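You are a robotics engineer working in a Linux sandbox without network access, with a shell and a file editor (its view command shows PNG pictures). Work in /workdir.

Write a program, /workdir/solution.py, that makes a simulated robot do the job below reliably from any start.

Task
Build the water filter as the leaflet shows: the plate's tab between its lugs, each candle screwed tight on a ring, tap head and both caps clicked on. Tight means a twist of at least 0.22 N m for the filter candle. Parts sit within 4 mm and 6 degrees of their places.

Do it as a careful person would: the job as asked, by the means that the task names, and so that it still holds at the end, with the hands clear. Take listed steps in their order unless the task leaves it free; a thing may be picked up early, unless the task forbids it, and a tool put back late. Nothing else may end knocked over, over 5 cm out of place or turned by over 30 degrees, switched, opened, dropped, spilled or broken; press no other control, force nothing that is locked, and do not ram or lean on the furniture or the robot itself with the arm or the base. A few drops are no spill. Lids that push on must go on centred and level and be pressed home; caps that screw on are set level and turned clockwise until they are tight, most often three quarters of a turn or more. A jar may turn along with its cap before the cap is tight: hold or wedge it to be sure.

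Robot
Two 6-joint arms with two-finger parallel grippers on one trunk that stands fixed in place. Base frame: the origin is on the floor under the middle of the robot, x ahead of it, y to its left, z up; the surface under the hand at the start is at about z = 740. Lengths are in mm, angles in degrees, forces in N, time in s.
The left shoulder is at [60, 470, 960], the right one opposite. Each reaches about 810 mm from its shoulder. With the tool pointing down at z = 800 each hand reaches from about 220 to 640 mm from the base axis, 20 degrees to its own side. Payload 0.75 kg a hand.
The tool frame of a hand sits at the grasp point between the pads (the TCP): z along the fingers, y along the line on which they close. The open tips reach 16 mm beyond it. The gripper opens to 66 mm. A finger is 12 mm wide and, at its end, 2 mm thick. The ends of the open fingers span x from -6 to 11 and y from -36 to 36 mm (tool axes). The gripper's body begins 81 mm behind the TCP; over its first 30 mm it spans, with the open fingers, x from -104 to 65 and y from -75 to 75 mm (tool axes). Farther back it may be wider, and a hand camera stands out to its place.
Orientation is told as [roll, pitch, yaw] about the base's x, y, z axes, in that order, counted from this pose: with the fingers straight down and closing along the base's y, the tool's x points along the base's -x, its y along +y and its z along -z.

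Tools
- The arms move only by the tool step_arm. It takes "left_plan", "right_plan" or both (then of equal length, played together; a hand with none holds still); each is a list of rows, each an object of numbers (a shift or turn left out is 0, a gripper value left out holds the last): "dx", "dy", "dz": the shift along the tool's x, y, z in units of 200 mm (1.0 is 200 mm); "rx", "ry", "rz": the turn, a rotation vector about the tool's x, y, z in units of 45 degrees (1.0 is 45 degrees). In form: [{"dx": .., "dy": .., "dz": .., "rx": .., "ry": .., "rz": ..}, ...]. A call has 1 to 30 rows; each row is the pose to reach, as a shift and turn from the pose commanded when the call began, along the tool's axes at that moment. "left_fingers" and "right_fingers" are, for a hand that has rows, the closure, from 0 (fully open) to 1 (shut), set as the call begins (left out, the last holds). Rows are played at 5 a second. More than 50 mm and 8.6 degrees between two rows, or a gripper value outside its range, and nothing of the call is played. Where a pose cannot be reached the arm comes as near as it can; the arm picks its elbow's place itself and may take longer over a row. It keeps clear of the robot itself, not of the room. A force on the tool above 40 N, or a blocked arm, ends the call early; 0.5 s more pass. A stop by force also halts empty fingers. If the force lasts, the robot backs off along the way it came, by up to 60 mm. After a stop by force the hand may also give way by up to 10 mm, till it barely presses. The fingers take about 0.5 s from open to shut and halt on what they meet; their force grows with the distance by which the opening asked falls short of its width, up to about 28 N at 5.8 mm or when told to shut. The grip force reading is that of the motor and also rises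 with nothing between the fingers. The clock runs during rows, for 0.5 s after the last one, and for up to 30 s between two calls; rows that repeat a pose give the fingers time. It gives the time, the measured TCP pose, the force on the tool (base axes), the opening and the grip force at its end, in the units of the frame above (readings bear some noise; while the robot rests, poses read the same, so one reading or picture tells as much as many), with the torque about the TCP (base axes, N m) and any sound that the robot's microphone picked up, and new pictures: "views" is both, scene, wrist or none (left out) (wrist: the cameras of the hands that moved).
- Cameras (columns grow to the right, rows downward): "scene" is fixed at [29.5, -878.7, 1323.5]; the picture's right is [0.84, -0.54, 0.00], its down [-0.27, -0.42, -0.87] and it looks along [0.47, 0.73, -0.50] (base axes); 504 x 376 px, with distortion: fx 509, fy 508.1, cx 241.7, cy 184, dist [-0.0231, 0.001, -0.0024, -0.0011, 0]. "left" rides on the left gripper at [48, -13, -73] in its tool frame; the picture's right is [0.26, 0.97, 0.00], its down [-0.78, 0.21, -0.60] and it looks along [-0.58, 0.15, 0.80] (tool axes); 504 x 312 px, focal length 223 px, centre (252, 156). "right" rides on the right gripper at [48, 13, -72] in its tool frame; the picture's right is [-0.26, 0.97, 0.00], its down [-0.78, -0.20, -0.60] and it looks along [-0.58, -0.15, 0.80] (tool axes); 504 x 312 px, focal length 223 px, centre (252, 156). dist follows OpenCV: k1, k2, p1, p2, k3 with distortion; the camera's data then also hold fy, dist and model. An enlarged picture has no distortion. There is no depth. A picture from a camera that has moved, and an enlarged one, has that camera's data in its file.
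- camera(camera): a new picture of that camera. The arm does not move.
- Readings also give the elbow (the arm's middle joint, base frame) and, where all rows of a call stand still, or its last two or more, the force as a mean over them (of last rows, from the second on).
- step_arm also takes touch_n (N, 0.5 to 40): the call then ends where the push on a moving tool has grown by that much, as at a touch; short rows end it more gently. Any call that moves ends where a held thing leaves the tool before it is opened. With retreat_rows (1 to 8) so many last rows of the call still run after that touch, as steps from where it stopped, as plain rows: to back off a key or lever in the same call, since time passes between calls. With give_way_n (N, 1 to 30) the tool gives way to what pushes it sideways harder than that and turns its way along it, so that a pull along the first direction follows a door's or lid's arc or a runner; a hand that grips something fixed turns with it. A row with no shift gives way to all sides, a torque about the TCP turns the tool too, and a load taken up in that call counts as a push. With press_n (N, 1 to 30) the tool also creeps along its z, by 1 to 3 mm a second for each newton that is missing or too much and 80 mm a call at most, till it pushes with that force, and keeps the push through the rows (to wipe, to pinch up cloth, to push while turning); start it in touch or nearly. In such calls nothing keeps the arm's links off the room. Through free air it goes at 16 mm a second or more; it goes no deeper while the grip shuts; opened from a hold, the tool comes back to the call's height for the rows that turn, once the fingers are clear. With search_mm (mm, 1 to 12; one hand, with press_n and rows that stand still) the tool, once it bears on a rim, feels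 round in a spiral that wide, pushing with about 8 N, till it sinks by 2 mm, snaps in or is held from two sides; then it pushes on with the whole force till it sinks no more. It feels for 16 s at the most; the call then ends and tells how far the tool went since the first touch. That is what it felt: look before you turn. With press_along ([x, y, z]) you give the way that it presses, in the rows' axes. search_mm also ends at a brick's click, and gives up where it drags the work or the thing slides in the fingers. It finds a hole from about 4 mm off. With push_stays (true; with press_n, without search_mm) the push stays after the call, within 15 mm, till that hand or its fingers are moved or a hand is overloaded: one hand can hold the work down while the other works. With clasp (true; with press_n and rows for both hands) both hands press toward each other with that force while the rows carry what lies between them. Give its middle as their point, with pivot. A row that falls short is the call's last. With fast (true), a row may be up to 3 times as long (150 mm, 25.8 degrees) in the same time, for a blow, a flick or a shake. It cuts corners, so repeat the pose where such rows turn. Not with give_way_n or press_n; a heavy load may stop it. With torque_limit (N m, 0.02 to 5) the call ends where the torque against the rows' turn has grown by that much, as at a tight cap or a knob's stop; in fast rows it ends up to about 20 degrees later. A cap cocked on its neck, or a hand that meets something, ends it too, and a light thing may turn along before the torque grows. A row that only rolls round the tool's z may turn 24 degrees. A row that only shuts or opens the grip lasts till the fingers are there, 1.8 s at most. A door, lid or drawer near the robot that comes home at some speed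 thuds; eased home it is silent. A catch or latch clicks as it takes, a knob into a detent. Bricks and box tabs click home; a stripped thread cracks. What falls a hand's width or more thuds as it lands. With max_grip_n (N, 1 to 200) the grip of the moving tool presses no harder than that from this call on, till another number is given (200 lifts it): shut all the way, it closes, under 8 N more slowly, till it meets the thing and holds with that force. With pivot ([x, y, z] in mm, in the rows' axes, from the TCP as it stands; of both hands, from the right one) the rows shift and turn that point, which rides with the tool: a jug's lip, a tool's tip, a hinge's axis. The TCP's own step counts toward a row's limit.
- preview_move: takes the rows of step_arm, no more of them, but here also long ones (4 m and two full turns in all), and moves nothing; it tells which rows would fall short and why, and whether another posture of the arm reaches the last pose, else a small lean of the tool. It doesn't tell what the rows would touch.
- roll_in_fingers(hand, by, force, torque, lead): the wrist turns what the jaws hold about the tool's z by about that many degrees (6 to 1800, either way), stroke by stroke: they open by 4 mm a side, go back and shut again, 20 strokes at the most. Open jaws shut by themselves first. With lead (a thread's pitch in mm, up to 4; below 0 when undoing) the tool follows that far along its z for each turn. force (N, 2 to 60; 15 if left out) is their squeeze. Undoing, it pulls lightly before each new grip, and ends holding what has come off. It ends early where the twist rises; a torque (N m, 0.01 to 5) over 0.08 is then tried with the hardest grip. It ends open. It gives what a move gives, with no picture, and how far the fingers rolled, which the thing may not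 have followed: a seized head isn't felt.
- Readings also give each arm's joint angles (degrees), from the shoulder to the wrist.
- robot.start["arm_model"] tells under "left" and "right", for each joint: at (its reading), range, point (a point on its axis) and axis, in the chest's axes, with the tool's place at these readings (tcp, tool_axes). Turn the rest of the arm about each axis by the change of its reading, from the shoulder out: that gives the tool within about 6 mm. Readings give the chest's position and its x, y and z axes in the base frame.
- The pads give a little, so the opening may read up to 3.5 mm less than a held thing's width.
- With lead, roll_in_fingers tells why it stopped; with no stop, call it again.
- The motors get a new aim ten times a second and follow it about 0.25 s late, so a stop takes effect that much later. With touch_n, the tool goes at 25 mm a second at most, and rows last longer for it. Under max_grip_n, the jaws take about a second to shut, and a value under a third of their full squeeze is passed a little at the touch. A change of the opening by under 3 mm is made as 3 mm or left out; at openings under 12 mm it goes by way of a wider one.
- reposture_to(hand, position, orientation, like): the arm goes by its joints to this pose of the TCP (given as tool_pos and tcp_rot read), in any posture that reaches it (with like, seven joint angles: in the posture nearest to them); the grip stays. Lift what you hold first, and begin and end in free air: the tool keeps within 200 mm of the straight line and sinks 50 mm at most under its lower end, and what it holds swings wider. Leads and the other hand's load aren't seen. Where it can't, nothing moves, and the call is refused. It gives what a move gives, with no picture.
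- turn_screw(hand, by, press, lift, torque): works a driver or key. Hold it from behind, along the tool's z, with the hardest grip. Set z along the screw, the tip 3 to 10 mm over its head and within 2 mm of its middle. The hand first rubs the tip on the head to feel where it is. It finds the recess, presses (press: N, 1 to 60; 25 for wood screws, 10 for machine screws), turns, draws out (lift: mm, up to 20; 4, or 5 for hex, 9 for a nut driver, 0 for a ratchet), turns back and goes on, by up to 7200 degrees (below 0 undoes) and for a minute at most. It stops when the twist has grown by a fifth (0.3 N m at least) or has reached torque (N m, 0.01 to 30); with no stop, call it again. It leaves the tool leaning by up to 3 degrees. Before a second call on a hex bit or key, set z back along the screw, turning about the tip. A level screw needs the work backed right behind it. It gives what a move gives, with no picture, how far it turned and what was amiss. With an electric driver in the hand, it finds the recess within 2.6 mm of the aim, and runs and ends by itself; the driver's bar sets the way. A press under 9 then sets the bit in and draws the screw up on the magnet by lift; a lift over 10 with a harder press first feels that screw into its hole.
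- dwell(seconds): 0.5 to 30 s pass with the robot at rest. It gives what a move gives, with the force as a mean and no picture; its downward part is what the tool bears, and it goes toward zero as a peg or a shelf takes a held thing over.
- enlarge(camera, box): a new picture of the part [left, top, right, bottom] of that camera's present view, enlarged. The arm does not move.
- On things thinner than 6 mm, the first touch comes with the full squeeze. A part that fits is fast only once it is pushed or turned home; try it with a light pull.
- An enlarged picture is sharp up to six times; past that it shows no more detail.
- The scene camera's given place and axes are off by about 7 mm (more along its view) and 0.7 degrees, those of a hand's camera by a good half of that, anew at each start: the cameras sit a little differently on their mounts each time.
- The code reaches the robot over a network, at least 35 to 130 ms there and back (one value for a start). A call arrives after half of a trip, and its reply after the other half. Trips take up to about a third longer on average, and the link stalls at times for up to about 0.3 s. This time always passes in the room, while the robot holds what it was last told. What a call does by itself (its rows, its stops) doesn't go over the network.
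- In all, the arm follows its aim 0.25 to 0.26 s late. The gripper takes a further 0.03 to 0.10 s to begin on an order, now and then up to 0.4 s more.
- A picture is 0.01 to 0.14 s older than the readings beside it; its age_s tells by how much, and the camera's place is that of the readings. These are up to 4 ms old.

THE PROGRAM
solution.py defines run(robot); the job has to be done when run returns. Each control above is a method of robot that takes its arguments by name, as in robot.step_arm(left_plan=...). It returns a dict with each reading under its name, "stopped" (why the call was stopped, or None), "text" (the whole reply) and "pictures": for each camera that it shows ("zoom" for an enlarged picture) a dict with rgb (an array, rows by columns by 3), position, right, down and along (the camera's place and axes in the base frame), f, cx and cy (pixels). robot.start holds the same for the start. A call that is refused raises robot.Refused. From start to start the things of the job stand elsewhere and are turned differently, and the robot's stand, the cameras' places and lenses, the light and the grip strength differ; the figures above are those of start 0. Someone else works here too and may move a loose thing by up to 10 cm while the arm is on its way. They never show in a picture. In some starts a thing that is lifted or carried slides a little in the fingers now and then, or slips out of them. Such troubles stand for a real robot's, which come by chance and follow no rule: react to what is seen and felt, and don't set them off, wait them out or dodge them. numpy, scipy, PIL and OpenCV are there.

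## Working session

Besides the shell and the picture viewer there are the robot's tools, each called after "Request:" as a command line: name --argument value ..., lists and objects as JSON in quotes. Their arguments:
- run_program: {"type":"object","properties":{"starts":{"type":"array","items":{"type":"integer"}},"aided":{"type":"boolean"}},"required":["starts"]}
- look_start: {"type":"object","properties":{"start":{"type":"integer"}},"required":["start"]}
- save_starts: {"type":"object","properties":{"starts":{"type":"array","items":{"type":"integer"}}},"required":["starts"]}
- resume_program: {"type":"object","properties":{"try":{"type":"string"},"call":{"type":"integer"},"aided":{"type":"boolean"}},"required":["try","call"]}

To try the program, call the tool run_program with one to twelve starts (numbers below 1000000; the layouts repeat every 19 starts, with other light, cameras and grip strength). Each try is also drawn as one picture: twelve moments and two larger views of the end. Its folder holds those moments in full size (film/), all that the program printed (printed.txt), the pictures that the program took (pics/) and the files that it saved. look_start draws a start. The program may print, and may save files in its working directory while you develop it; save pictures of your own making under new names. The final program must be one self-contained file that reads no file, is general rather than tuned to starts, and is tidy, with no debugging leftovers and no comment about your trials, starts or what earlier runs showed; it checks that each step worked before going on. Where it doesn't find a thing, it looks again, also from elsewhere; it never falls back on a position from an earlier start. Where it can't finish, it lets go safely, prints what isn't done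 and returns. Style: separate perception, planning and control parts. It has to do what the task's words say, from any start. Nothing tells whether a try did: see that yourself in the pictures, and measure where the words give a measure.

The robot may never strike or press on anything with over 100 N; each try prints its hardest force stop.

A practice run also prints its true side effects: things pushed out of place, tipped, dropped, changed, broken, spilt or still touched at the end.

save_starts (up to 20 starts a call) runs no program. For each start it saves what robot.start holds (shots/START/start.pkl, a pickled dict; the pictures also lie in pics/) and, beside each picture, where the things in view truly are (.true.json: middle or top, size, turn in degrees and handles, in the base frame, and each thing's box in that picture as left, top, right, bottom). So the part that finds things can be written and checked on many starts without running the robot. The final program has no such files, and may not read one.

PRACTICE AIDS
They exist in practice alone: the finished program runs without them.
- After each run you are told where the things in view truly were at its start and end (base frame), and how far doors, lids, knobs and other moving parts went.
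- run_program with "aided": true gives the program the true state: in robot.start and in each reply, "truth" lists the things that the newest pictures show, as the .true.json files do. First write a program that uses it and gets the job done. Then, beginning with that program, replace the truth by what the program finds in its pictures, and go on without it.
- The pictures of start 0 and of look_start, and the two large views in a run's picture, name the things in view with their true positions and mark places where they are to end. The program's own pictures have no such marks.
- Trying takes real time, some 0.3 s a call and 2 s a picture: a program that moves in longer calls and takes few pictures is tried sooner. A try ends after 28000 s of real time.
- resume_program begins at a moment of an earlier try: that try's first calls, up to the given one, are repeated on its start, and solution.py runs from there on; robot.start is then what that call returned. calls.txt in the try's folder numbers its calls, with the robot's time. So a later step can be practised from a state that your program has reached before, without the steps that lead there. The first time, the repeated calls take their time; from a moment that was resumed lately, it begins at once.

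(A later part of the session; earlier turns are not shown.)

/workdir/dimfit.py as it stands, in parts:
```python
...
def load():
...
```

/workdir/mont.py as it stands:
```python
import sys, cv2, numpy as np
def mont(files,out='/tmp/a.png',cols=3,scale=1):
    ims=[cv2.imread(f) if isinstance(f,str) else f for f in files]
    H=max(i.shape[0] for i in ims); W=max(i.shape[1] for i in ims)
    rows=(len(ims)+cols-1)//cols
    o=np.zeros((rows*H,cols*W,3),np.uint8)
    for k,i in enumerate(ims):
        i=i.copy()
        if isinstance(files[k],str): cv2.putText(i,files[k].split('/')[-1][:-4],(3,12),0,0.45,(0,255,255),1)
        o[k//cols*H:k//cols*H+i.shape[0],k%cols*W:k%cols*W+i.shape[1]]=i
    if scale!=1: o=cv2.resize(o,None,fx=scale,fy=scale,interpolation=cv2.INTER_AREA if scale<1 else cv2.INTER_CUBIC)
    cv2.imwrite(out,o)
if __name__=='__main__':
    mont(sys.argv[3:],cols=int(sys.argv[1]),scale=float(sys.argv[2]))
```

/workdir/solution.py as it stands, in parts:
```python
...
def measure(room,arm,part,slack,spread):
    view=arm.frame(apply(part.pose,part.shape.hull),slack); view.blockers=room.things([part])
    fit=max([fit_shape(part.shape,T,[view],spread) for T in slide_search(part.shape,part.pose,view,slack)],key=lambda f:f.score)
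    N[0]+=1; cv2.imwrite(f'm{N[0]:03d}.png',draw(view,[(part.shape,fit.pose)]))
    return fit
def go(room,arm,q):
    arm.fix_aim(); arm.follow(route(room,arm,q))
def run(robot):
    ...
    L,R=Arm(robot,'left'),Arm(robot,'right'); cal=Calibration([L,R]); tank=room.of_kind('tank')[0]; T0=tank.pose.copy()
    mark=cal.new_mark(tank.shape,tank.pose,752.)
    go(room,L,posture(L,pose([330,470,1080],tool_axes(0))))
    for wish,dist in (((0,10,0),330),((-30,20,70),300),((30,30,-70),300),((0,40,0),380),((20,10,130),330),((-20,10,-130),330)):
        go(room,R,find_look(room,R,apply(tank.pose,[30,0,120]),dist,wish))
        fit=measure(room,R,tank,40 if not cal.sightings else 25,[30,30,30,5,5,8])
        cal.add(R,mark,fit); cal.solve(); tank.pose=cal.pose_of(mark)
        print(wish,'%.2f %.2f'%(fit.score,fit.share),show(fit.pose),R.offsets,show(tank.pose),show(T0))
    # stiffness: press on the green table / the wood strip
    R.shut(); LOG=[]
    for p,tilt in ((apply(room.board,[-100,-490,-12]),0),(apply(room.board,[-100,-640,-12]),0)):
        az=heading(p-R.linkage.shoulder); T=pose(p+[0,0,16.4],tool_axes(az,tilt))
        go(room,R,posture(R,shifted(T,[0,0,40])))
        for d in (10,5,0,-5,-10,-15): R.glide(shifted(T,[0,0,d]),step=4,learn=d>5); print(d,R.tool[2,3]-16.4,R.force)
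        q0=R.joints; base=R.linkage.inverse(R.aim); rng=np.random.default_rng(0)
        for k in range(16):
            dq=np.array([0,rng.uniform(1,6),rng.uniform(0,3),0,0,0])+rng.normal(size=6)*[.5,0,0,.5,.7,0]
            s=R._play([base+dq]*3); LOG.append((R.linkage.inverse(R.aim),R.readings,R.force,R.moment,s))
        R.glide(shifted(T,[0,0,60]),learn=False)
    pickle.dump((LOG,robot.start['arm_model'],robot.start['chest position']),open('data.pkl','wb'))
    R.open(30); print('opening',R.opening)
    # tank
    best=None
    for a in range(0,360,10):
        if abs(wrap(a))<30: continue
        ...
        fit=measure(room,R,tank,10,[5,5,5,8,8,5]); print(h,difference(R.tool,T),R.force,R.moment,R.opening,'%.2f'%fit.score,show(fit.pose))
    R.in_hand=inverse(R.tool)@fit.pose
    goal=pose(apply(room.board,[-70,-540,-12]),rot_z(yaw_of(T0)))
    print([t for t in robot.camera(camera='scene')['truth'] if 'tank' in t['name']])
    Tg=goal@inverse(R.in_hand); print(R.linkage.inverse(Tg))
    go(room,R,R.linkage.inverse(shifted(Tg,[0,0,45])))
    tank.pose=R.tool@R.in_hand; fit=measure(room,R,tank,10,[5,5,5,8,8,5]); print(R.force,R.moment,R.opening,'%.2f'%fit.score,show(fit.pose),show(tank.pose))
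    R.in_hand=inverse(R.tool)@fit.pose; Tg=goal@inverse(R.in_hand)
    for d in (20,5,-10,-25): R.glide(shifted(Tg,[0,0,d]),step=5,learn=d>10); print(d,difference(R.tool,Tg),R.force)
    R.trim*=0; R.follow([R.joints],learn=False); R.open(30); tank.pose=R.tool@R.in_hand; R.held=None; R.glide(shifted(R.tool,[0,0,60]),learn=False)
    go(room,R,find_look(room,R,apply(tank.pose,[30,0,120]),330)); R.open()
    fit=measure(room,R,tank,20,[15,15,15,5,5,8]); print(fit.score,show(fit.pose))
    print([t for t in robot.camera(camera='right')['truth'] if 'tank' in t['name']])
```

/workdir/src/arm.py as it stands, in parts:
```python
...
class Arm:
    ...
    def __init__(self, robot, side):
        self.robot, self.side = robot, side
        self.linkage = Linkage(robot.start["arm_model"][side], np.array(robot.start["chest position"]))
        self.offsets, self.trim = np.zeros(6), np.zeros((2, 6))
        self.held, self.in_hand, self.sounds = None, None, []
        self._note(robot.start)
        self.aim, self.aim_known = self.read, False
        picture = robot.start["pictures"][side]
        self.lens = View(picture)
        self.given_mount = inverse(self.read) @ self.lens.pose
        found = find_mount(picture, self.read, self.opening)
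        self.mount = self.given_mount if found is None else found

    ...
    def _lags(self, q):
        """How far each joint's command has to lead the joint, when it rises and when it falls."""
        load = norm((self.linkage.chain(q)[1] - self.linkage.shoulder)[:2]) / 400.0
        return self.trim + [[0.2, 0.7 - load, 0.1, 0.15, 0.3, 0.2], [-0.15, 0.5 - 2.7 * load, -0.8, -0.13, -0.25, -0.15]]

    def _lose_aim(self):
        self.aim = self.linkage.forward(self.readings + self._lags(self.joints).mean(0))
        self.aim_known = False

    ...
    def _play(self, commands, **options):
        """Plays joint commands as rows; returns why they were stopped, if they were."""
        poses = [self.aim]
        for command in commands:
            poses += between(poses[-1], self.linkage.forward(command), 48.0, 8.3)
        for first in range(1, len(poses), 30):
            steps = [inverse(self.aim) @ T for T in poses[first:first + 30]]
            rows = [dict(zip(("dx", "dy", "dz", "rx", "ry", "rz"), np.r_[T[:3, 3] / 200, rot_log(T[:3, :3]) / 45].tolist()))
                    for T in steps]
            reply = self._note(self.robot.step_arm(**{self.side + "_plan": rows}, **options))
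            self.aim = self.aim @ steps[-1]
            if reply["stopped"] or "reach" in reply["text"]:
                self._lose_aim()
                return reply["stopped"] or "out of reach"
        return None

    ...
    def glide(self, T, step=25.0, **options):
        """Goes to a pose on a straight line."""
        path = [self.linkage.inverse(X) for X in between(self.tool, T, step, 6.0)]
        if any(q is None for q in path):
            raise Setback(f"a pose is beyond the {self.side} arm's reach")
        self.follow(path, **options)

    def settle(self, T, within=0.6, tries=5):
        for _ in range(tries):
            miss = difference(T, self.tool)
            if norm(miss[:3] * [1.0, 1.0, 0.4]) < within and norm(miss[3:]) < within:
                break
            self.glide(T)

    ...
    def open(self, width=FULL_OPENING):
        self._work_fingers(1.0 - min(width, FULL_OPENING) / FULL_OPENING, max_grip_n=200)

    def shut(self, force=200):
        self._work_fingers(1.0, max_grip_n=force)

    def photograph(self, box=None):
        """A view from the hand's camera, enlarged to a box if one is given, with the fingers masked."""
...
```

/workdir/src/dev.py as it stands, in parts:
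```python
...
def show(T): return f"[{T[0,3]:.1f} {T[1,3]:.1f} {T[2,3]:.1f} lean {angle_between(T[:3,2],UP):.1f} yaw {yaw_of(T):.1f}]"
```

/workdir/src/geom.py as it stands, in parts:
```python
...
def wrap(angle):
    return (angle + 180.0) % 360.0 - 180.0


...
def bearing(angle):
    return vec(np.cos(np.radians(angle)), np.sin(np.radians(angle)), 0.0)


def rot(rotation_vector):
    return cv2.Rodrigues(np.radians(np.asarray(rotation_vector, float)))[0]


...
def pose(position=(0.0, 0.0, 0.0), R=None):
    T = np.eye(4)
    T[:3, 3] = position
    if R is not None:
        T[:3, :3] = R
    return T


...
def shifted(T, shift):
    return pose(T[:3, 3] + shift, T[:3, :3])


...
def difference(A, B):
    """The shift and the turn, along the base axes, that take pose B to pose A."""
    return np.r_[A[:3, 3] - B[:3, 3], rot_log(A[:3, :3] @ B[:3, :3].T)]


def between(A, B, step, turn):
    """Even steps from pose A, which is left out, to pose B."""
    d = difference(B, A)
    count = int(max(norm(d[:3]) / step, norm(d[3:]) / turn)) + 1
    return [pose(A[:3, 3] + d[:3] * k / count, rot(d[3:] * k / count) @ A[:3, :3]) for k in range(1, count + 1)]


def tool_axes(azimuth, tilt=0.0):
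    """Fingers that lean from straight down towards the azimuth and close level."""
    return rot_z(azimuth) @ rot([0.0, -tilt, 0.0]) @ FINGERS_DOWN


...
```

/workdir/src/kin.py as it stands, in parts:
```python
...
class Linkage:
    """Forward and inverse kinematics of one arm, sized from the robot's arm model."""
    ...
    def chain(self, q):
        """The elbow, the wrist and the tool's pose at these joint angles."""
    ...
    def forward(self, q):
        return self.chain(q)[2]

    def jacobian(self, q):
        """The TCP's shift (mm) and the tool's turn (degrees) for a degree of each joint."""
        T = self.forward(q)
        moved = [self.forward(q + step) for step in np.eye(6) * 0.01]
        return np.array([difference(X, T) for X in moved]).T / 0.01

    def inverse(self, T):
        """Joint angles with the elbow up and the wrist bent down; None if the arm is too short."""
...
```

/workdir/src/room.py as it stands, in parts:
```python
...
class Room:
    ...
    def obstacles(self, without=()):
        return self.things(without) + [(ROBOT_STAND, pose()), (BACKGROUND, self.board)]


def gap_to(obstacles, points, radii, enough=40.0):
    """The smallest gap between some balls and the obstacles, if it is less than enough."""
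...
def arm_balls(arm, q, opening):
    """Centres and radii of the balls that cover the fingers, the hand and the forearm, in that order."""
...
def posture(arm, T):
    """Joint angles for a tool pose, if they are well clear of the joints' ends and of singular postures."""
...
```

```bash
cd /workdir && sed -i 's/for d in (10,5,0,-5,-10,-15): R.glide/for d in (10,5,2,0,-2,-4): R.glide/; s/dq=np.array(\[0,rng.uniform(1,6),rng.uniform(0,3),0,0,0\])+rng.normal(size=6)\*\[.5,0,0,.5,.7,0\]/dq=np.array([0,rng.uniform(-.2,.7),rng.uniform(-.2,.7),0,0,0])+rng.normal(size=6)*[.3,0,0,.5,.7,0]/; s/for d in (20,5,-10,-25)/for d in (20,8,0,-5,-9)/' solution.py && python3 - <<'E'
s=open('/workdir/src/arm.py').read()
s=s.replace('''                self._lose_aim()
                return reply["stopped"] or "out of reach"''','''                self._lose_aim()
                return reply["stopped"] or "out of reach"''')
s=s.replace('''        self.aim = self.linkage.forward(self.readings + self._lags(self.joints).mean(0))
        self.aim_known = False''','''        self.aim, self.aim_known = self.read, False''')
open('/workdir/src/arm.py','w').write(s)
E
```

```text
(no output)
```

Request:
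run_program --starts '[5]' --aided true

```text
start 5: the program crashed; ended at 84 s after 49 calls; force stops 0; side effects: none; picture: runs/012_start5/film.png
truly, at the start (base frame, mm): filter tank middle [521.0, -23.0, 848.0], turned -90.0 degrees; candle plate middle [560.0, 182.0, 780.0], turned -90.0 degrees; sealing ring middle [435.0, -139.0, 762.0], turned -90.0 degrees; sealing ring middle [436.0, -209.0, 762.0], turned -90.0 degrees; sealing ring middle [436.0, -279.0, 762.0], turned -90.0 degrees; filter barrel middle [571.0, -238.0, 819.0], turned -90.0 degrees; filter lid middle [445.0, 384.0, 766.0], turned 12.0 degrees; strainer cup middle [612.0, 336.0, 773.0], turned 158.0 degrees; filter candle middle [612.0, -393.0, 803.0], turned -90.0 degrees; filter candle middle [517.0, -393.0, 803.0], turned -90.0 degrees; filter candle middle [422.0, -394.0, 803.0], turned -90.0 degrees; dust cap middle [374.0, 161.0, 760.0], turned -90.0 degrees; tap head middle [379.0, 71.0, 766.0], turned -90.0 degrees; vent cap middle [366.0, -174.0, 761.0], turned -90.0 degrees; black work board middle [490.0, -23.0, 754.0], turned -90.0 degrees
truly, at the end (base frame, mm): filter tank middle [521.0, -23.0, 848.0], turned -90.0 degrees; candle plate middle [560.0, 182.0, 780.0], turned -90.0 degrees; sealing ring middle [435.0, -139.0, 762.0], turned -90.0 degrees; sealing ring middle [436.0, -209.0, 762.0], turned -90.0 degrees; sealing ring middle [436.0, -279.0, 762.0], turned -90.0 degrees; filter barrel middle [571.0, -238.0, 819.0], turned -90.0 degrees; filter lid middle [445.0, 384.0, 766.0], turned 12.0 degrees; strainer cup middle [612.0, 336.0, 773.0], turned 158.0 degrees; filter candle middle [612.0, -393.0, 803.0], turned -90.0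 degrees; filter candle middle [517.0, -393.0, 803.0], turned -90.0 degrees; filter candle middle [422.0, -394.0, 803.0], turned -90.0 degrees; dust cap middle [374.0, 161.0, 760.0], turned -90.0 degrees; tap head middle [379.0, 71.0, 766.0], turned -90.0 degrees; vent cap middle [366.0, -174.0, 761.0], turned -90.0 degrees
0.57 0.84 [551.0 -19.6 752.4 lean 1.0 yaw 180.0] [-0.  -0.2  0.7  0.9  2.2 -5.3] [548.5 -20.4 752.0 lean 0.0 yaw -179.7] [559.5 -23.0 752.0 lean 0.0 yaw -180.0]
(20, 10, 130) 0.54 0.96 [547.9 -24.0 749.0 lean 0.6 yaw -179.6] [-0.  -0.4  0.9  1.1  2.1 -5.6] [547.4 -19.8 752.0 lean 0.0 yaw -179.4] [559.5 -23.0 752.0 lean 0.0 yaw -180.0]
(-20, 10, -130) 0.61 0.93 [543.9 -15.7 750.6 lean 0.6 yaw -178.7] [-0.  -0.3  0.7  1.1  2.2 -5.7] [547.3 -19.7 752.0 lean 0.0 yaw -179.2] [559.5 -23.0 752.0 lean 0.0 yaw -180.0]
10 749.29986078315 [ 3.1 -0.6  4.7]
5 745.0617984311929 [-8.8  1.8  4.8]
2 741.2443983701447 [3.  0.  6.5]
0 739.9690065375787 [-12.4   1.3   7.2]
-2 739.5584890383919 [ 3.2 -1.3 16.8]
-4 739.4438271123661 [ 1.5 -2.3 21.4]
10 760.6413100992914 [-8.9  5.6  4.4]
5 749.8393905789219 [-6.5  4.6  4.8]
2 747.7936976053591 [ 5.5 -3.5  2.9]
0 746.78270557801 [ 0.5 -1.4  1.6]
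-2 746.7984802847623 [-5.5  3.2  0.6]
Traceback (most recent call last):
  File "solution.py", line 30, in run
    for d in (10,5,2,0,-2,-4): R.glide(shifted(T,[0,0,d]),step=4,learn=d>5); print(d,R.tool[2,3]-16.4,R.force)
                               ~~~~~~~^^^^^^^^^^^^^^^^^^^^^^^^^^^^^^^^^^^^^
  File "/workdir/src/arm.py", line 114, in glide
    self.follow(path, **options)
    ~~~~~~~~~~~^^^^^^^^^^^^^^^^^
  File "/workdir/src/arm.py", line 102, in follow
    stopped = self._play(commands, **options)
  File "/workdir/src/arm.py", line 78, in _play
    poses += between(poses[-1], self.linkage.forward(command), 48.0, 8.3)
             ~~~~~~~^^^^^^^^^^^^^^^^^^^^^^^^^^^^^^^^^^^^^^^^^^^^^^^^^^^^^
  File "/workdir/src/geom.py", line 105, in between
    d = difference(B, A)
  File "/workdir/src/geom.py", line 100, in difference
    return np.r_[A[:3, 3] - B[:3, 3], rot_log(A[:3, :3] @ B[:3, :3].T)]
                                      ~~~~~~~^^^^^^^^^^^^^^^^^^^^^^^^^
  File "/workdir/src/geom.py", line 49, in rot_log
    return np.degrees(Rotation.from_matrix(R).as_rotvec())
                      ~~~~~~~~~~~~~~~~~~~~^^^
  File "scipy/spatial/transform/_rotation.pyx", line 1143, in scipy.spatial.transform._rotation.Rotation.from_matrix
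ValueError: Non-positive determinant (left-handed or null coordinate frame) in rotation matrix 0: [[ 0.  0. -0.]
 [ 0.  0. -0.]
 [-0. -0.  0.]].
```

```bash
cd /workdir && d=$(ls -d runs/*_start5 | tail -1) && cat $d/printed.txt | sed -n 7,22p; python3 mont.py 4 0.8 $d/m0*.png
```

```text
10 749.29986078315 [ 3.1 -0.6  4.7]
5 745.0617984311929 [-8.8  1.8  4.8]
2 741.2443983701447 [3.  0.  6.5]
0 739.9690065375787 [-12.4   1.3   7.2]
-2 739.5584890383919 [ 3.2 -1.3 16.8]
-4 739.4438271123661 [ 1.5 -2.3 21.4]
10 760.6413100992914 [-8.9  5.6  4.4]
5 749.8393905789219 [-6.5  4.6  4.8]
2 747.7936976053591 [ 5.5 -3.5  2.9]
0 746.78270557801 [ 0.5 -1.4  1.6]
-2 746.7984802847623 [-5.5  3.2  0.6]
Traceback (most recent call last):
```

View /tmp/a.png

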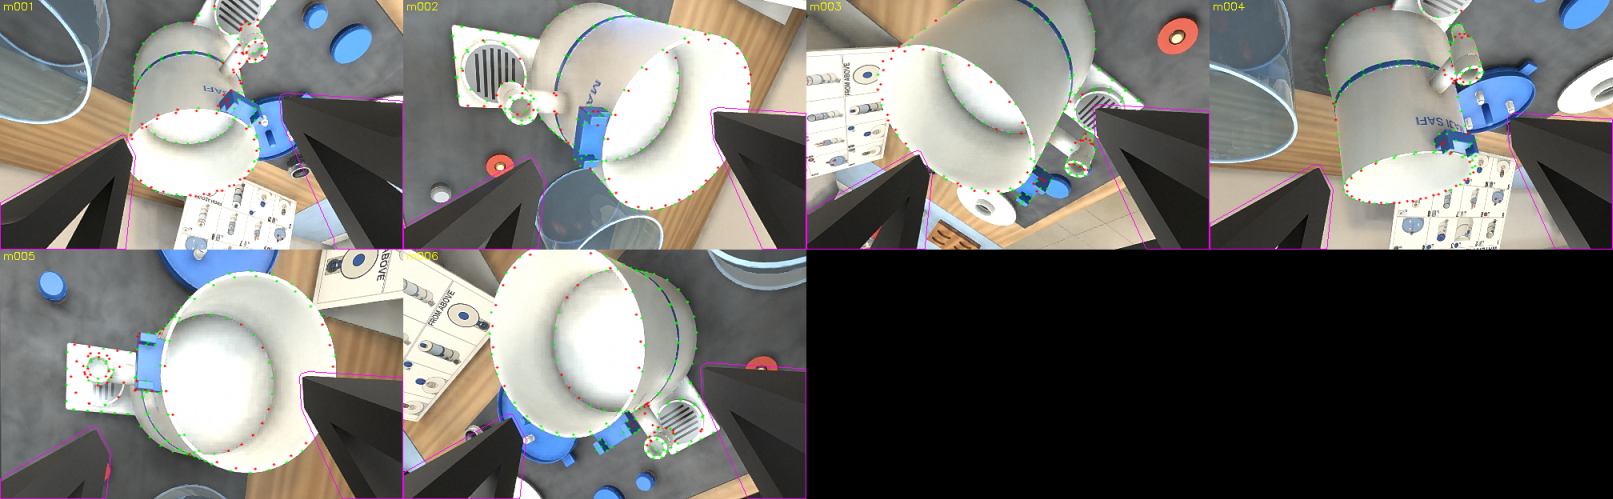

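```bash
cd /workdir && sed -i 's/self.aim = self.aim @ steps\[-1\]/self.aim = poses[first + len(steps) - 1]/' src/arm.py && python3 - <<'E'
s=open('/workdir/src/geom.py').read()
s=s.replace("return [pose(A[:3, 3] + d[:3] * k / count, rot(d[3:] * k / count) @ A[:3, :3]) for k in range(1, count + 1)]","return [pose(A[:3, 3] + d[:3] * k / count, rot(d[3:] * k / count) @ A[:3, :3]) for k in range(1, count)] + [B]")
open('/workdir/src/geom.py','w').write(s)
E
```

```text
(no output)
```

Request:
run_program --starts '[5]' --aided true

```text
start 5: the program crashed; ended at 120 s after 84 calls; force stops 1, the hardest at 40 N; side effects: wfilter tank is still touched; picture: runs/013_start5/film.png
truly, at the start (base frame, mm): filter tank middle [521.0, -23.0, 848.0], turned -90.0 degrees; candle plate middle [560.0, 182.0, 780.0], turned -90.0 degrees; sealing ring middle [435.0, -139.0, 762.0], turned -90.0 degrees; sealing ring middle [436.0, -209.0, 762.0], turned -90.0 degrees; sealing ring middle [436.0, -279.0, 762.0], turned -90.0 degrees; filter barrel middle [571.0, -238.0, 819.0], turned -90.0 degrees; filter lid middle [445.0, 384.0, 766.0], turned 12.0 degrees; strainer cup middle [612.0, 336.0, 773.0], turned 158.0 degrees; filter candle middle [612.0, -393.0, 803.0], turned -90.0 degrees; filter candle middle [517.0, -393.0, 803.0], turned -90.0 degrees; filter candle middle [422.0, -394.0, 803.0], turned -90.0 degrees; dust cap middle [374.0, 161.0, 760.0], turned -90.0 degrees; tap head middle [379.0, 71.0, 766.0], turned -90.0 degrees; vent cap middle [366.0, -174.0, 761.0], turned -90.0 degrees; black work board middle [490.0, -23.0, 754.0], turned -90.0 degrees
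truly, at the end (base frame, mm): filter tank middle [519.0, -36.0, 860.0], turned -91.0 degrees; candle plate middle [560.0, 182.0, 780.0], turned -90.0 degrees; sealing ring middle [435.0, -139.0, 762.0], turned -90.0 degrees; sealing ring middle [436.0, -209.0, 762.0], turned -90.0 degrees; sealing ring middle [436.0, -279.0, 762.0], turned -90.0 degrees; filter barrel middle [571.0, -238.0, 819.0], turned -90.0 degrees; filter lid middle [445.0, 384.0, 766.0], turned 12.0 degrees; strainer cup middle [612.0, 336.0, 773.0], turned 158.0 degrees; filter candle middle [612.0, -393.0, 803.0], turned -90.0 degrees; filter candle middle [517.0, -393.0, 803.0], turned -90.0 degrees; filter candle middle [422.0, -394.0, 803.0], turned -90.0 degrees; dust cap middle [374.0, 161.0, 760.0], turned -90.0 degrees; tap head middle [379.0, 71.0, 766.0], turned -90.0 degrees; vent cap middle [366.0, -174.0, 761.0], turned -90.0 degrees; black work board middle [490.0, -23.0, 754.0], turned -90.0 degrees
aw 179.3] [-0.   0.1  0.2  1.   2.2 -5.3] [549.8 -18.6 752.0 lean 0.0 yaw -179.6] [559.5 -23.0 752.0 lean 0.0 yaw -180.0]
(0, 40, 0) 0.59 0.84 [552.1 -18.3 754.0 lean 1.0 yaw 179.9] [-0.  -0.   0.4  0.9  2.3 -5.2] [549.0 -20.3 752.0 lean 0.0 yaw -179.8] [559.5 -23.0 752.0 lean 0.0 yaw -180.0]
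(20, 10, 130) 0.54 0.96 [547.5 -23.8 748.9 lean 0.6 yaw -179.7] [-0.  -0.4  0.8  1.1  2.1 -5.6] [547.3 -19.9 752.0 lean 0.0 yaw -179.4] [559.5 -23.0 752.0 lean 0.0 yaw -180.0]
(-20, 10, -130) 0.60 0.94 [544.2 -15.5 750.9 lean 0.7 yaw -178.8] [-0.  -0.3  0.6  1.1  2.3 -5.7] [547.1 -19.7 752.0 lean 0.0 yaw -179.2] [559.5 -23.0 752.0 lean 0.0 yaw -180.0]
10 748.8493984077094 [ 2.7 -1.1  5.8]
5 744.9488514587645 [-8.7  2.3  6. ]
2 742.0877938306958 [-9.3  2.5  6.3]
0 740.0348019862278 [3.9 1.7 8.9]
-2 739.8224879041398 [-0.1  1.  15.5]
-4 739.7251660120501 [-12.4   2.1  18.3]
10 748.6141798136686 [-1.2 -1.6  5.3]
5 743.9773007268883 [-4.4  2.3  5.3]
2 741.1444361031531 [-9.8  7.5  8.1]
0 741.0290380688231 [-7.2  4.1 11.7]
-2 740.8279329422575 [-13.8   6.8  15.8]
-4 740.6290158567583 [-17.2  10.2  20.6]
opening 29.9
(np.float64(-11.819351635282006), 90, 90, 20, 29.750904345818206) [ 41.1  47.3  43.9 -13.3  73.7  42.4]
0.6368756035601493 [550.3 -20.5 752.4 lean 1.1 yaw -179.2]
grip 3.2 [4.2 3.2 7.3] [-0.1  0.5  0.2]
15 [-4.7  5.   5.7 -0.5  1.   1.2] [-22.6 -18.6 -10.1] [ 0.2 -0.5  0.2] 2.3 0.48 [538.3 -14.2 759.9 lean 0.9 yaw -177.9]
30 [ 0.2 -1.2 30.2 -0.5  0.2  0.2] [-11.4 -10.  -15.7] [-0.2 -0.4  0.1] 4.1 0.17 [558.0 -22.6 780.4 lean 2.5 yaw 179.8]
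45 [ 0.4 -0.5 33.3 -1.2  1.2  0.4] [-26.4 -22.7 -14.9] [-0.3 -0.5  0.1] 3.9 0.16 [555.3 -22.8 783.0 lean 1.8 yaw 179.9]
Traceback (most recent call last):
  File "solution.py", line 56, in run
    R.glide(shifted(T,[0,0,h]),step=8); tank.pose=R.tool@R.in_hand
    ~~~~~~~^^^^^^^^^^^^^^^^^^^^^^^^^^^
  File "/workdir/src/arm.py", line 114, in glide
    self.follow(path, **options)
    ~~~~~~~~~~~^^^^^^^^^^^^^^^^^
  File "/workdir/src/arm.py", line 104, in follow
    raise Setback(f"the {self.side} arm stopped: {stopped}")
arm.Setback: the right arm stopped: stopped in row 3 (right hand): the force on the tool passed its limit at 40 N (the readings are from after the stop); the commanded pose is now the measured one
```

```bash
cd /workdir && d=$(ls -d runs/*_start5 | tail -1) && cat $d/printed.txt | sed -n 13,24p; python3 mont.py 4 0.8 $(ls $d/m0*.png | tail -n +7) $d/film/11*.png
```

```text
10 748.6141798136686 [-1.2 -1.6  5.3]
5 743.9773007268883 [-4.4  2.3  5.3]
2 741.1444361031531 [-9.8  7.5  8.1]
0 741.0290380688231 [-7.2  4.1 11.7]
-2 740.8279329422575 [-13.8   6.8  15.8]
-4 740.6290158567583 [-17.2  10.2  20.6]
opening 29.9
(np.float64(-11.819351635282006), 90, 90, 20, 29.750904345818206) [ 41.1  47.3  43.9 -13.3  73.7  42.4]
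0.6368756035601493 [550.3 -20.5 752.4 lean 1.1 yaw -179.2]
grip 3.2 [4.2 3.2 7.3] [-0.1  0.5  0.2]
15 [-4.7  5.   5.7 -0.5  1.   1.2] [-22.6 -18.6 -10.1] [ 0.2 -0.5  0.2] 2.3 0.48 [538.3 -14.2 759.9 lean 0.9 yaw -177.9]
30 [ 0.2 -1.2 30.2 -0.5  0.2  0.2] [-11.4 -10.  -15.7] [-0.2 -0.4  0.1] 4.1 0.17 [558.0 -22.6 780.4 lean 2.5 yaw 179.8]
```

View /tmp/a.png

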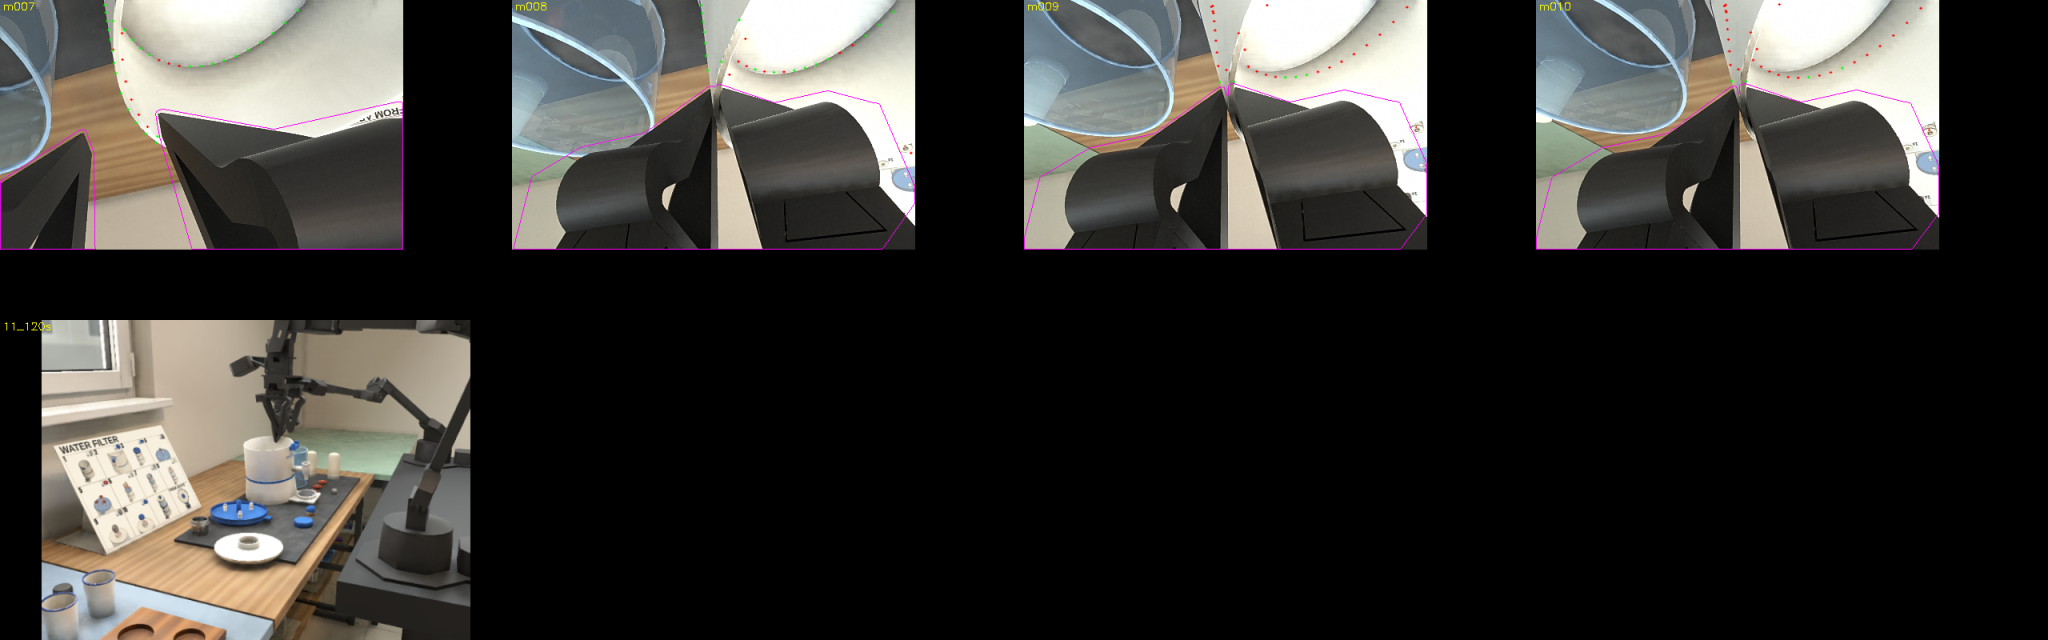

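```bash
cd /workdir && cat > /tmp/k.py <<'E'
import sys; sys.path[:0]=['/workdir/src']
from dev import *
from kin import *
np.set_printoptions(precision=2,suppress=True,linewidth=200)
def taus(K,q,F,M,mode):
    if mode=='wrist':
        w=K.chain(q)[1]; J=np.array([(K.chain(q+d)[1]-w)/.01 for d in np.eye(6)[:3]*.01]).T
    else: J=K.jacobian(q)[:3,:3]
    return J.T@F*57.3/1000
for s in (5,):
    LOG,model,chest=pickle.load(open(f'runs/008_start{s}/data.pkl','rb'))
    K=Linkage(model['right'],np.array(chest))
    for mode in('wrist','tcp'):
      for z in range(5):
        L=[l for l in LOG if l[0][0]==z]
        qc=np.array([K.inverse(l[1]) for l in L]); qr=np.array([K.inverse(l[2]) for l in L]); E=(qc-qr)[1:]; dq=np.diff(qr,axis=0)
        tau=np.array([taus(K,q,l[4],l[5],mode) for q,l in zip(qr,L)])[1:]
        print(mode,z,'up',*['%.2f±%.2f'%(tau[dq[:,i]>.3,i].mean(),tau[dq[:,i]>.3,i].std()) for i in range(3)],' down',*['%.2f±%.2f'%(tau[dq[:,i]<-.3,i].mean(),tau[dq[:,i]<-.3,i].std()) for i in range(3)], 'corr',[round(np.corrcoef(tau[:,i],E[:,i])[0,1],2) for i in range(3)])
LOG,model,chest=pickle.load(open(f'runs/013_start5/data.pkl','rb'))
K=Linkage(model['right'],np.array(chest))
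for qc,qr,F,M,s in LOG:
    J=K.jacobian(qr); print(qc-qr,F,M,taus(K,qr,F,M,'wrist'),J[:3].T@F*57.3/1000+J[3:].T@M)
E
python3 /tmp/k.py
```

```text
wrist 0 up -0.17±0.16 -1.33±0.25 -1.39±0.32  down 0.33±0.26 2.70±0.45 1.73±0.46 corr [np.float64(-0.63), np.float64(-0.97), np.float64(-0.71)]
wrist 1 up -0.28±0.22 -1.41±0.36 -1.51±0.51  down 0.22±0.15 2.99±0.59 2.05±0.32 corr [np.float64(-0.66), np.float64(-0.96), np.float64(-0.87)]
wrist 2 up -0.31±0.16 -1.42±0.32 -1.32±0.55  down 0.28±0.22 3.25±0.42 1.98±0.42 corr [np.float64(-0.68), np.float64(-0.96), np.float64(-0.87)]
wrist 3 up -0.16±0.27 -1.89±0.45 -1.56±0.25  down 0.26±0.24 3.72±0.36 1.65±0.89 corr [np.float64(-0.63), np.float64(-0.97), np.float64(-0.81)]
wrist 4 up -0.28±0.16 -1.24±0.45 -1.48±0.33  down 0.35±0.13 2.42±0.42 1.87±0.37 corr [np.float64(-0.59), np.float64(-0.92), np.float64(-0.89)]
tcp 0 up -0.16±0.24 1.47±0.42 -4.51±0.85  down 0.41±0.27 -0.55±0.58 4.12±1.07 corr [np.float64(-0.7), np.float64(0.38), np.float64(-0.68)]
tcp 1 up -0.28±0.25 1.05±0.84 -3.32±1.32  down 0.21±0.17 0.86±1.59 4.04±1.05 corr [np.float64(-0.6), np.float64(-0.23), np.float64(-0.81)]
tcp 2 up -0.35±0.20 0.70±1.02 -3.07±1.14  down 0.27±0.25 1.49±1.32 3.62±0.99 corr [np.float64(-0.67), np.float64(-0.4), np.float64(-0.87)]
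tcp 3 up -0.16±0.36 1.02±1.40 -4.36±0.60  down 0.22±0.31 1.44±1.72 3.86±2.15 corr [np.float64(-0.57), np.float64(-0.15), np.float64(-0.82)]
tcp 4 up -0.27±0.19 0.85±0.54 -3.83±0.58  down 0.35±0.16 -0.19±0.40 3.40±0.79 corr [np.float64(-0.53), np.float64(0.27), np.float64(-0.89)]
[ 0.17  0.91 -0.3   0.19  0.01 -0.02] [-11.2  -0.2  15.9] [-0.09 -0.28  0.07] [-0.55 -5.3   0.27] [-0.52 -3.53  2.05 -0.25  1.78 -0.07]
[-0.23  0.85  0.18  0.15 -1.48 -0.26] [-1.7 -0.1 27.3] [ 0.25  1.11 -0.03] [-0.11 -9.15 -3.92] [-0.14 -7.96 -2.73  0.02  1.2   0.02]
[ 0.36  1.13 -0.24  0.11 -0.97  0.64] [-6.8 -1.4 29.7] [-0.04  0.93  0.21] [-0.77 -9.93 -3.06] [-0.59 -8.   -1.13 -0.5   1.93 -0.22]
[-0.04  0.92 -0.37 -0.24 -1.24  0.3 ] [-10.8   2.4  27.6] [0.12 0.73 0.02] [ 0.32 -9.21 -1.59] [ 0.33 -6.55  1.07  0.08  2.66 -0.02]
[ 0.07  0.56 -0.11  0.01 -0.04 -0.25] [-2.4  0.2 15.7] [ 0.06  0.03 -0.1 ] [-0.04 -5.25 -1.89] [-0.14 -4.89 -1.53  0.09  0.36  0.1 ]
[ 0.34  0.84 -0.21  0.03 -0.01 -0.12] [-9.4 -0.9 14.6] [-0.04 -0.38 -0.08] [-0.7  -4.87  0.  ] [-0.82 -3.55  1.33 -0.13  1.33  0.08]
[ 0.05  0.49 -0.04  0.6  -1.34 -0.19] [-1.7 -1.1 24.5] [0.13 1.06 0.  ] [-0.44 -8.2  -3.5 ] [-0.46 -7.08 -2.38 -0.16  1.13 -0.01]
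[-0.46  0.85 -0.05 -0.12  0.62 -0.4 ] [-1.5  2.6 12.5] [ 0.1  -0.34 -0.1 ] [ 0.8  -4.18 -1.53] [ 0.72 -4.27 -1.61  0.38 -0.1   0.11]
[ 0.13  0.79 -0.31 -0.07 -0.31 -0.04] [-2.3 -0.4 21. ] [-0.04  0.45 -0.04] [-0.23 -7.01 -2.77] [-0.28 -6.35 -2.1  -0.11  0.68  0.03]
[ 0.52  0.94 -0.1   0.49 -0.25  0.66] [ 0.9 -3.6 20.5] [-0.05  0.63  0.24] [-1.15 -6.86 -3.6 ] [-0.95 -6.73 -3.47 -0.63  0.14 -0.25]
[-0.05  1.03 -0.27  0.17  0.14  0.49] [ 0.  -0.1 19.1] [0.   0.36 0.18] [-0.03 -6.38 -3.04] [ 0.15 -6.23 -2.89 -0.2   0.15 -0.18]
[-0.01  1.33 -0.02 -0.53 -0.22  0.42] [-5.7  0.5 24.6] [ 0.09  0.24 -0.11] [-0.08 -8.21 -2.45] [-0.2  -7.07 -1.32  0.09  1.14  0.11]
[-0.36  1.26 -0.14  0.38 -0.39  0.14] [-3.   1.2 23.8] [0.01 0.58 0.18] [ 0.27 -7.95 -2.98] [ 0.45 -7.   -2.04 -0.13  0.94 -0.19]
[-0.18  0.86 -0.04  0.09 -0.68  0.03] [-0.8  0.2 24.4] [0.16 0.93 0.04] [ 0.03 -8.16 -3.67] [ 0.07 -7.31 -2.82 -0.02  0.84 -0.05]
[ 0.14  1.13 -0.37  0.46  0.16 -0.24] [-6.9 -1.6 19.7] [ 0.01 -0.11  0.02] [-0.83 -6.57 -1.44] [-0.85 -5.55 -0.43 -0.25  1.02 -0.02]
[ 0.01  1.28 -0.4  -0.26 -1.11 -0.12] [-6.1 -0.4 35.3] [ 0.23  1.37 -0.16] [ -0.4  -11.78  -4.07] [-0.58 -9.58 -1.87  0.02  2.2   0.15]
[ 0.07  0.87 -0.3   0.28 -0.38 -0.03] [-15.    7.1  21.5] [-0.17 -0.13  0.05] [-0.56 -8.24 -0.12] [-0.56 -5.32  2.8  -0.26  2.93 -0.05]
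[-0.25  0.94 -0.11 -0.1  -1.41  0.09] [-3.8  3.3 28.5] [ 0.62  0.84 -0.09] [  0.35 -10.92  -4.12] [ 0.26 -9.18 -2.37  0.22  1.74  0.09]
[ 0.15  1.24 -0.49  0.34 -0.97  0.47] [-9.9  4.4 28.2] [0.24 0.56 0.11] [ -0.47 -10.79  -2.69] [-0.39 -8.32 -0.22 -0.29  2.47 -0.12]
[-0.17  1.02 -0.64 -0.23 -1.21  0.49] [-13.1   9.   26.7] [0.19 0.41 0.13] [  0.42 -10.19  -1.21] [ 0.54 -6.85  2.14 -0.01  3.34 -0.13]
[ 0.04  0.64 -0.35 -0.23  0.    0.26] [-3.5  1.8 18.8] [0.02 0.16 0.04] [-0.09 -7.2  -2.56] [-0.05 -6.46 -1.82 -0.11  0.74 -0.04]
[ 0.21  0.94 -0.47  0.14 -0.   -0.07] [-12.3   6.4  18.1] [-0.17 -0.21  0.02] [-0.26 -6.92 -0.11] [-0.28 -4.59  2.23 -0.12  2.34 -0.02]
[ 0.02  0.55 -0.23  0.34 -1.44  0.06] [-3.8  1.2 24. ] [0.55 0.96 0.12] [-0.34 -9.2  -3.53] [-0.24 -7.56 -1.89 -0.23  1.64 -0.13]
[-0.41  0.9  -0.15 -0.61  0.36  0.12] [-2.3  6.5 14.9] [-0.15 -0.31 -0.01] [ 1.71 -5.71 -1.53] [ 1.73 -5.14 -0.96  0.53  0.56  0.01]
[ 0.06  0.74 -0.27 -0.12 -0.75 -0.26] [-6.1  4.4 19.8] [ 0.42  0.6  -0.12] [ 0.29 -7.59 -1.91] [ 0.15 -5.55  0.12  0.2   2.03  0.11]
[ 0.41  0.86 -0.04  0.6  -0.66  0.42] [-1.7 -2.  22.4] [0.24 0.69 0.13] [-0.99 -8.6  -4.05] [-0.89 -8.01 -3.46 -0.52  0.6  -0.14]
[-0.12  0.95 -0.2   0.11 -0.29  0.52] [-3.2  3.  21. ] [0.15 0.34 0.12] [ 0.37 -8.05 -2.89] [ 0.49 -7.03 -1.87 -0.02  1.02 -0.12]
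[-0.08  1.29 -0.02 -0.57 -0.51  0.53] [-6.3  4.6 22.6] [ 0.12  0.12 -0.09] [ 0.29 -8.66 -2.36] [ 0.2  -7.16 -0.87  0.17  1.49  0.09]
[-0.28  1.27 -0.18 -0.03 -0.78  0.5 ] [-11.1   9.1  25.5] [-0.03  0.06  0.12] [ 0.84 -9.75 -1.39] [ 0.97 -7.13  1.23  0.12  2.62 -0.12]
[-0.23  0.83 -0.03  0.03 -1.1  -0.03] [-4.4  4.5 26. ] [ 0.57  0.77 -0.03] [ 0.63 -9.97 -3.39] [ 0.61 -8.06 -1.48  0.26  1.91  0.03]
[ 0.25  1.13 -0.44  0.03 -0.07  0.18] [-13.2   6.3  23.4] [-0.15 -0.04  0.  ] [-0.49 -8.94 -0.91] [-0.52 -6.37  1.66 -0.22  2.57 -0.  ]
[-0.17  1.28 -0.38  0.   -1.57 -0.65] [-12.2   6.8  31.9] [ 0.63  0.93 -0.19] [ -0.11 -12.21  -2.62] [-0.34 -8.62  0.97  0.14  3.59  0.18]
```

```bash
cd /workdir && python3 - <<'E'
s=open('solution.py').read()
a=s.index('    # stiffness'); 
s=s[:a]+'''    def tru():
        t=[t for t in robot.camera(camera='scene')['truth'] if 'tank' in t['name']][0]; return t['centre'],t['tilt'],t['yaw']
    for tilt,depth in ((35,48),(55,55),(45,62)):
        best=None
        for a in range(0,360,10):
            if abs(wrap(a))<40: continue
            for s in (90,-90):
                Rt=tool_axes(a+s,tilt); mid=bearing(a)*79+[0,0,185-depth/2*np.cos(np.radians(tilt))]
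                G=pose(mid-Rt@[3,0,16.4-depth/2],Rt); T=tank.pose@G
                qs=[posture(R,shifted(T,d)) for d in ([0,0,0],[0,0,70])]
                if any(q is None for q in qs): continue
                p,r=arm_balls(R,qs[0],40); g=min(gap_to(room.obstacles([tank]),p,r),gap_to([(tank.shape,tank.pose)],p[42:],r[42:]))
                c=-min(g,10)+abs(qs[0][3])*.05-qs[0][2]*.3
                if best is None or c<best[0]: best=(c,a,s,tilt,g,G,qs[0])
        print(best[:5],best[6]); G=best[5]
        go(room,R,posture(R,shifted(tank.pose@G,[0,0,70])))
        fit=measure(room,R,tank,10,[5,5,5,1,1,3]); print(fit.score,show(fit.pose)); tank.pose=fit.pose
        R.open(40); T=tank.pose@G; R.glide(shifted(T,[0,0,40]),step=10); R.glide(T,step=10); f0=R.force; R.glide(shifted(T,[0,0,30]),step=10); print('empty down/up',f0,R.force); R.glide(T,step=10); R.settle(T); R.shut(); print('grip',R.opening,R.force,R.moment,tru())
        for h in (30,60,40):
            try: R.glide(shifted(T,[0,0,h]),step=6,learn=False)
            except Setback as e: print(e)
            print(h,difference(R.tool,T),R.force,R.moment,R.opening,tru())
        R.photograph(); R.glide(shifted(T,[0,0,1]),step=5,learn=False); print(difference(R.tool,T)); R.open(40); R.glide(shifted(T,[0,0,75]),learn=False); R.open(); print(tru())
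'''
open('solution.py','w').write(s)
E
```

```text
(no output)
```

Request:
run_program --starts '[5]' --aided true

```text
start 5: the program ran to its end; ended at 122 s after 95 calls; force stops 0; side effects: none; picture: runs/014_start5/film.png
truly, at the start (base frame, mm): filter tank middle [521.0, -23.0, 848.0], turned -90.0 degrees; candle plate middle [560.0, 182.0, 780.0], turned -90.0 degrees; sealing ring middle [435.0, -139.0, 762.0], turned -90.0 degrees; sealing ring middle [436.0, -209.0, 762.0], turned -90.0 degrees; sealing ring middle [436.0, -279.0, 762.0], turned -90.0 degrees; filter barrel middle [571.0, -238.0, 819.0], turned -90.0 degrees; filter lid middle [445.0, 384.0, 766.0], turned 12.0 degrees; strainer cup middle [612.0, 336.0, 773.0], turned 158.0 degrees; filter candle middle [612.0, -393.0, 803.0], turned -90.0 degrees; filter candle middle [517.0, -393.0, 803.0], turned -90.0 degrees; filter candle middle [422.0, -394.0, 803.0], turned -90.0 degrees; dust cap middle [374.0, 161.0, 760.0], turned -90.0 degrees; tap head middle [379.0, 71.0, 766.0], turned -90.0 degrees; vent cap middle [366.0, -174.0, 761.0], turned -90.0 degrees; black work board middle [490.0, -23.0, 754.0], turned -90.0 degrees
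truly, at the end (base frame, mm): filter tank middle [501.0, -70.0, 848.0], turned -89.0 degrees; candle plate middle [560.0, 182.0, 780.0], turned -90.0 degrees; sealing ring middle [434.0, -132.0, 765.0], turned -101.0 degrees; sealing ring middle [436.0, -209.0, 762.0], turned -90.0 degrees; sealing ring middle [436.0, -279.0, 762.0], turned -90.0 degrees; filter barrel middle [571.0, -238.0, 819.0], turned -90.0 degrees; filter lid middle [445.0, 385.0, 766.0], turned 12.0 degrees; strainer cup middle [612.0, 336.0, 773.0], turned 158.0 degrees; filter candle middle [517.0, -393.0, 803.0], turned -90.0 degrees; filter candle middle [422.0, -394.0, 803.0], turned -90.0 degrees; dust cap middle [374.0, 161.0, 760.0], turned -90.0 degrees; tap head middle [379.0, 71.0, 766.0], turned -90.0 degrees; vent cap middle [366.0, -174.0, 761.0], turned -90.0 degrees; black work board middle [490.0, -23.0, 754.0], turned -90.0 degrees
  2.2 -5.3] [548.7 -20.3 752.0 lean 0.0 yaw -179.7] [559.5 -23.0 752.0 lean 0.0 yaw -180.0]
(20, 10, 130) 0.55 0.96 [548.1 -24.1 749.0 lean 0.6 yaw -179.7] [-0.  -0.4  0.8  1.1  2.1 -5.5] [547.6 -19.8 752.0 lean 0.0 yaw -179.5] [559.5 -23.0 752.0 lean 0.0 yaw -180.0]
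(-20, 10, -130) 0.58 0.94 [544.0 -15.6 750.7 lean 0.6 yaw -178.8] [-0.  -0.3  0.7  1.   2.2 -5.7] [547.4 -19.7 752.0 lean 0.0 yaw -179.3] [559.5 -23.0 752.0 lean 0.0 yaw -180.0]
(np.float64(-23.641085360547738), 100, 90, 35, 5.640802079401432) [ 41.7  40.3  63.9 -23.7  47.3  42.7]
0.11756830663239802 [537.2 -6.1 756.0 lean 3.1 yaw -177.4]
empty down/up [ 8.6  6.7 23.8] [-12.2 -12.9   0.6]
grip 0.0 [ 4.9 -1.5 24.1] [ 0.4  0.1 -0.1] ([472.0, -28.0, 849.0], 0, -94.0)
30 [ 2.5  4.1 32.1  0.1 -0.6  0.7] [ 4.6  0.5 12.6] [ 0.3 -0.2 -0.1] 0.0 ([472.0, -29.0, 849.0], 1, -94.0)
60 [-6.9  1.5 45.8 -1.4  1.7  1.2] [ 0.2  0.  -8. ] [ 0.2 -0.3  0.1] 0.0 ([470.0, -30.0, 848.0], 0, -95.0)
40 [-8.1 -0.3 36.7 -1.1  1.1  0.9] [15.3 13.4  4.3] [-0.3  0.5 -0.1] 0.0 ([470.0, -30.0, 848.0], 0, -95.0)
[ 1.9 -1.9 27.4  0.5 -1.9  0.4]
([471.0, -34.0, 848.0], 0, -92.0)
(np.float64(-26.33928798075231), 110, 90, 55, 4.820459007741576) [ 40.5  36.1  80.3 -51.5  16.4  63.4]
0.05563768510624103 [528.6 -12.9 750.6 lean 4.0 yaw -176.8]
empty down/up [-1.4  4.6 13.4] [-3.7 -0.1 -8.5]
grip 25.5 [-9.1 -9.7  0.2] [ 0.3 -0.3  0.5] ([483.0, -52.0, 852.0], 2, -81.0)
30 [-1.8 -4.4  3.3 -2.2  2.   0.1] [  3.6   5.2 -18.8] [ 0.3 -0.8  0.2] 23.7 ([485.0, -58.0, 855.0], 4, -82.0)
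60 [-6.2  3.2 19.2 -3.8  2.9  1.2] [ 10.3   8.9 -23.2] [ 0.1 -0.8  0.2] 22.3 ([484.0, -60.0, 861.0], 10, -81.0)
40 [-2.1 -6.2 17.3 -1.8  2.  -0.3] [16.3 16.2 -8.5] [-0.6  1.   0.1] 22.3 ([490.0, -64.0, 859.0], 8, -82.0)
[  2.9 -10.1  -4.1  -1.1   0.2  -0.6]
([490.0, -60.0, 848.0], 0, -84.0)
(np.float64(-21.788156525328827), 110, 90, 45, 1.8051079268619787) [ 39.5  39.9  69.7 -18.4  31.   29.6]
0.14061277054173393 [529.4 -36.1 744.6 lean 6.3 yaw -178.3]
empty down/up [2.7 3.4 5.8] [ 0.4 -1.1 -6.8]
grip 20.0 [-0.4 -1.8 -0.7] [0.5 0.1 0.8] ([491.0, -50.0, 850.0], 1, -87.0)
30 [-4.3  0.8 14.1  0.   1.6 -1.1] [  1.    3.9 -14.1] [ 0.4 -0.2 -0.2] 16.6 ([491.0, -52.0, 854.0], 4, -89.0)
60 [-5.1 -0.3 30.3 -1.2  2.7 -0.4] [  7.4   9.3 -18.2] [0.2 0.1 0.1] 13.6 ([494.0, -57.0, 862.0], 8, -89.0)
40 [-5.5 -3.6 30.6 -1.7  1.5  0.4] [ 9.1  6.2 -1. ] [-0.5  3.   0.9] 13.1 ([493.0, -59.0, 862.0], 8, -89.0)
[  8.9 -15.5   7.8  -2.   -1.2   0.3]
([501.0, -70.0, 848.0], 0, -89.0)
```

```bash
cd /workdir && d=$(ls -d runs/*_start5 | tail -1) && cat $d/printed.txt | sed -n 7,16p; python3 mont.py 3 1 $(ls $d/pics/*right.png | tail -n 6)
```

```text
(np.float64(-23.641085360547738), 100, 90, 35, 5.640802079401432) [ 41.7  40.3  63.9 -23.7  47.3  42.7]
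0.11756830663239802 [537.2 -6.1 756.0 lean 3.1 yaw -177.4]
empty down/up [ 8.6  6.7 23.8] [-12.2 -12.9   0.6]
grip 0.0 [ 4.9 -1.5 24.1] [ 0.4  0.1 -0.1] ([472.0, -28.0, 849.0], 0, -94.0)
30 [ 2.5  4.1 32.1  0.1 -0.6  0.7] [ 4.6  0.5 12.6] [ 0.3 -0.2 -0.1] 0.0 ([472.0, -29.0, 849.0], 1, -94.0)
60 [-6.9  1.5 45.8 -1.4  1.7  1.2] [ 0.2  0.  -8. ] [ 0.2 -0.3  0.1] 0.0 ([470.0, -30.0, 848.0], 0, -95.0)
40 [-8.1 -0.3 36.7 -1.1  1.1  0.9] [15.3 13.4  4.3] [-0.3  0.5 -0.1] 0.0 ([470.0, -30.0, 848.0], 0, -95.0)
[ 1.9 -1.9 27.4  0.5 -1.9  0.4]
([471.0, -34.0, 848.0], 0, -92.0)
(np.float64(-26.33928798075231), 110, 90, 55, 4.820459007741576) [ 40.5  36.1  80.3 -51.5  16.4  63.4]
```

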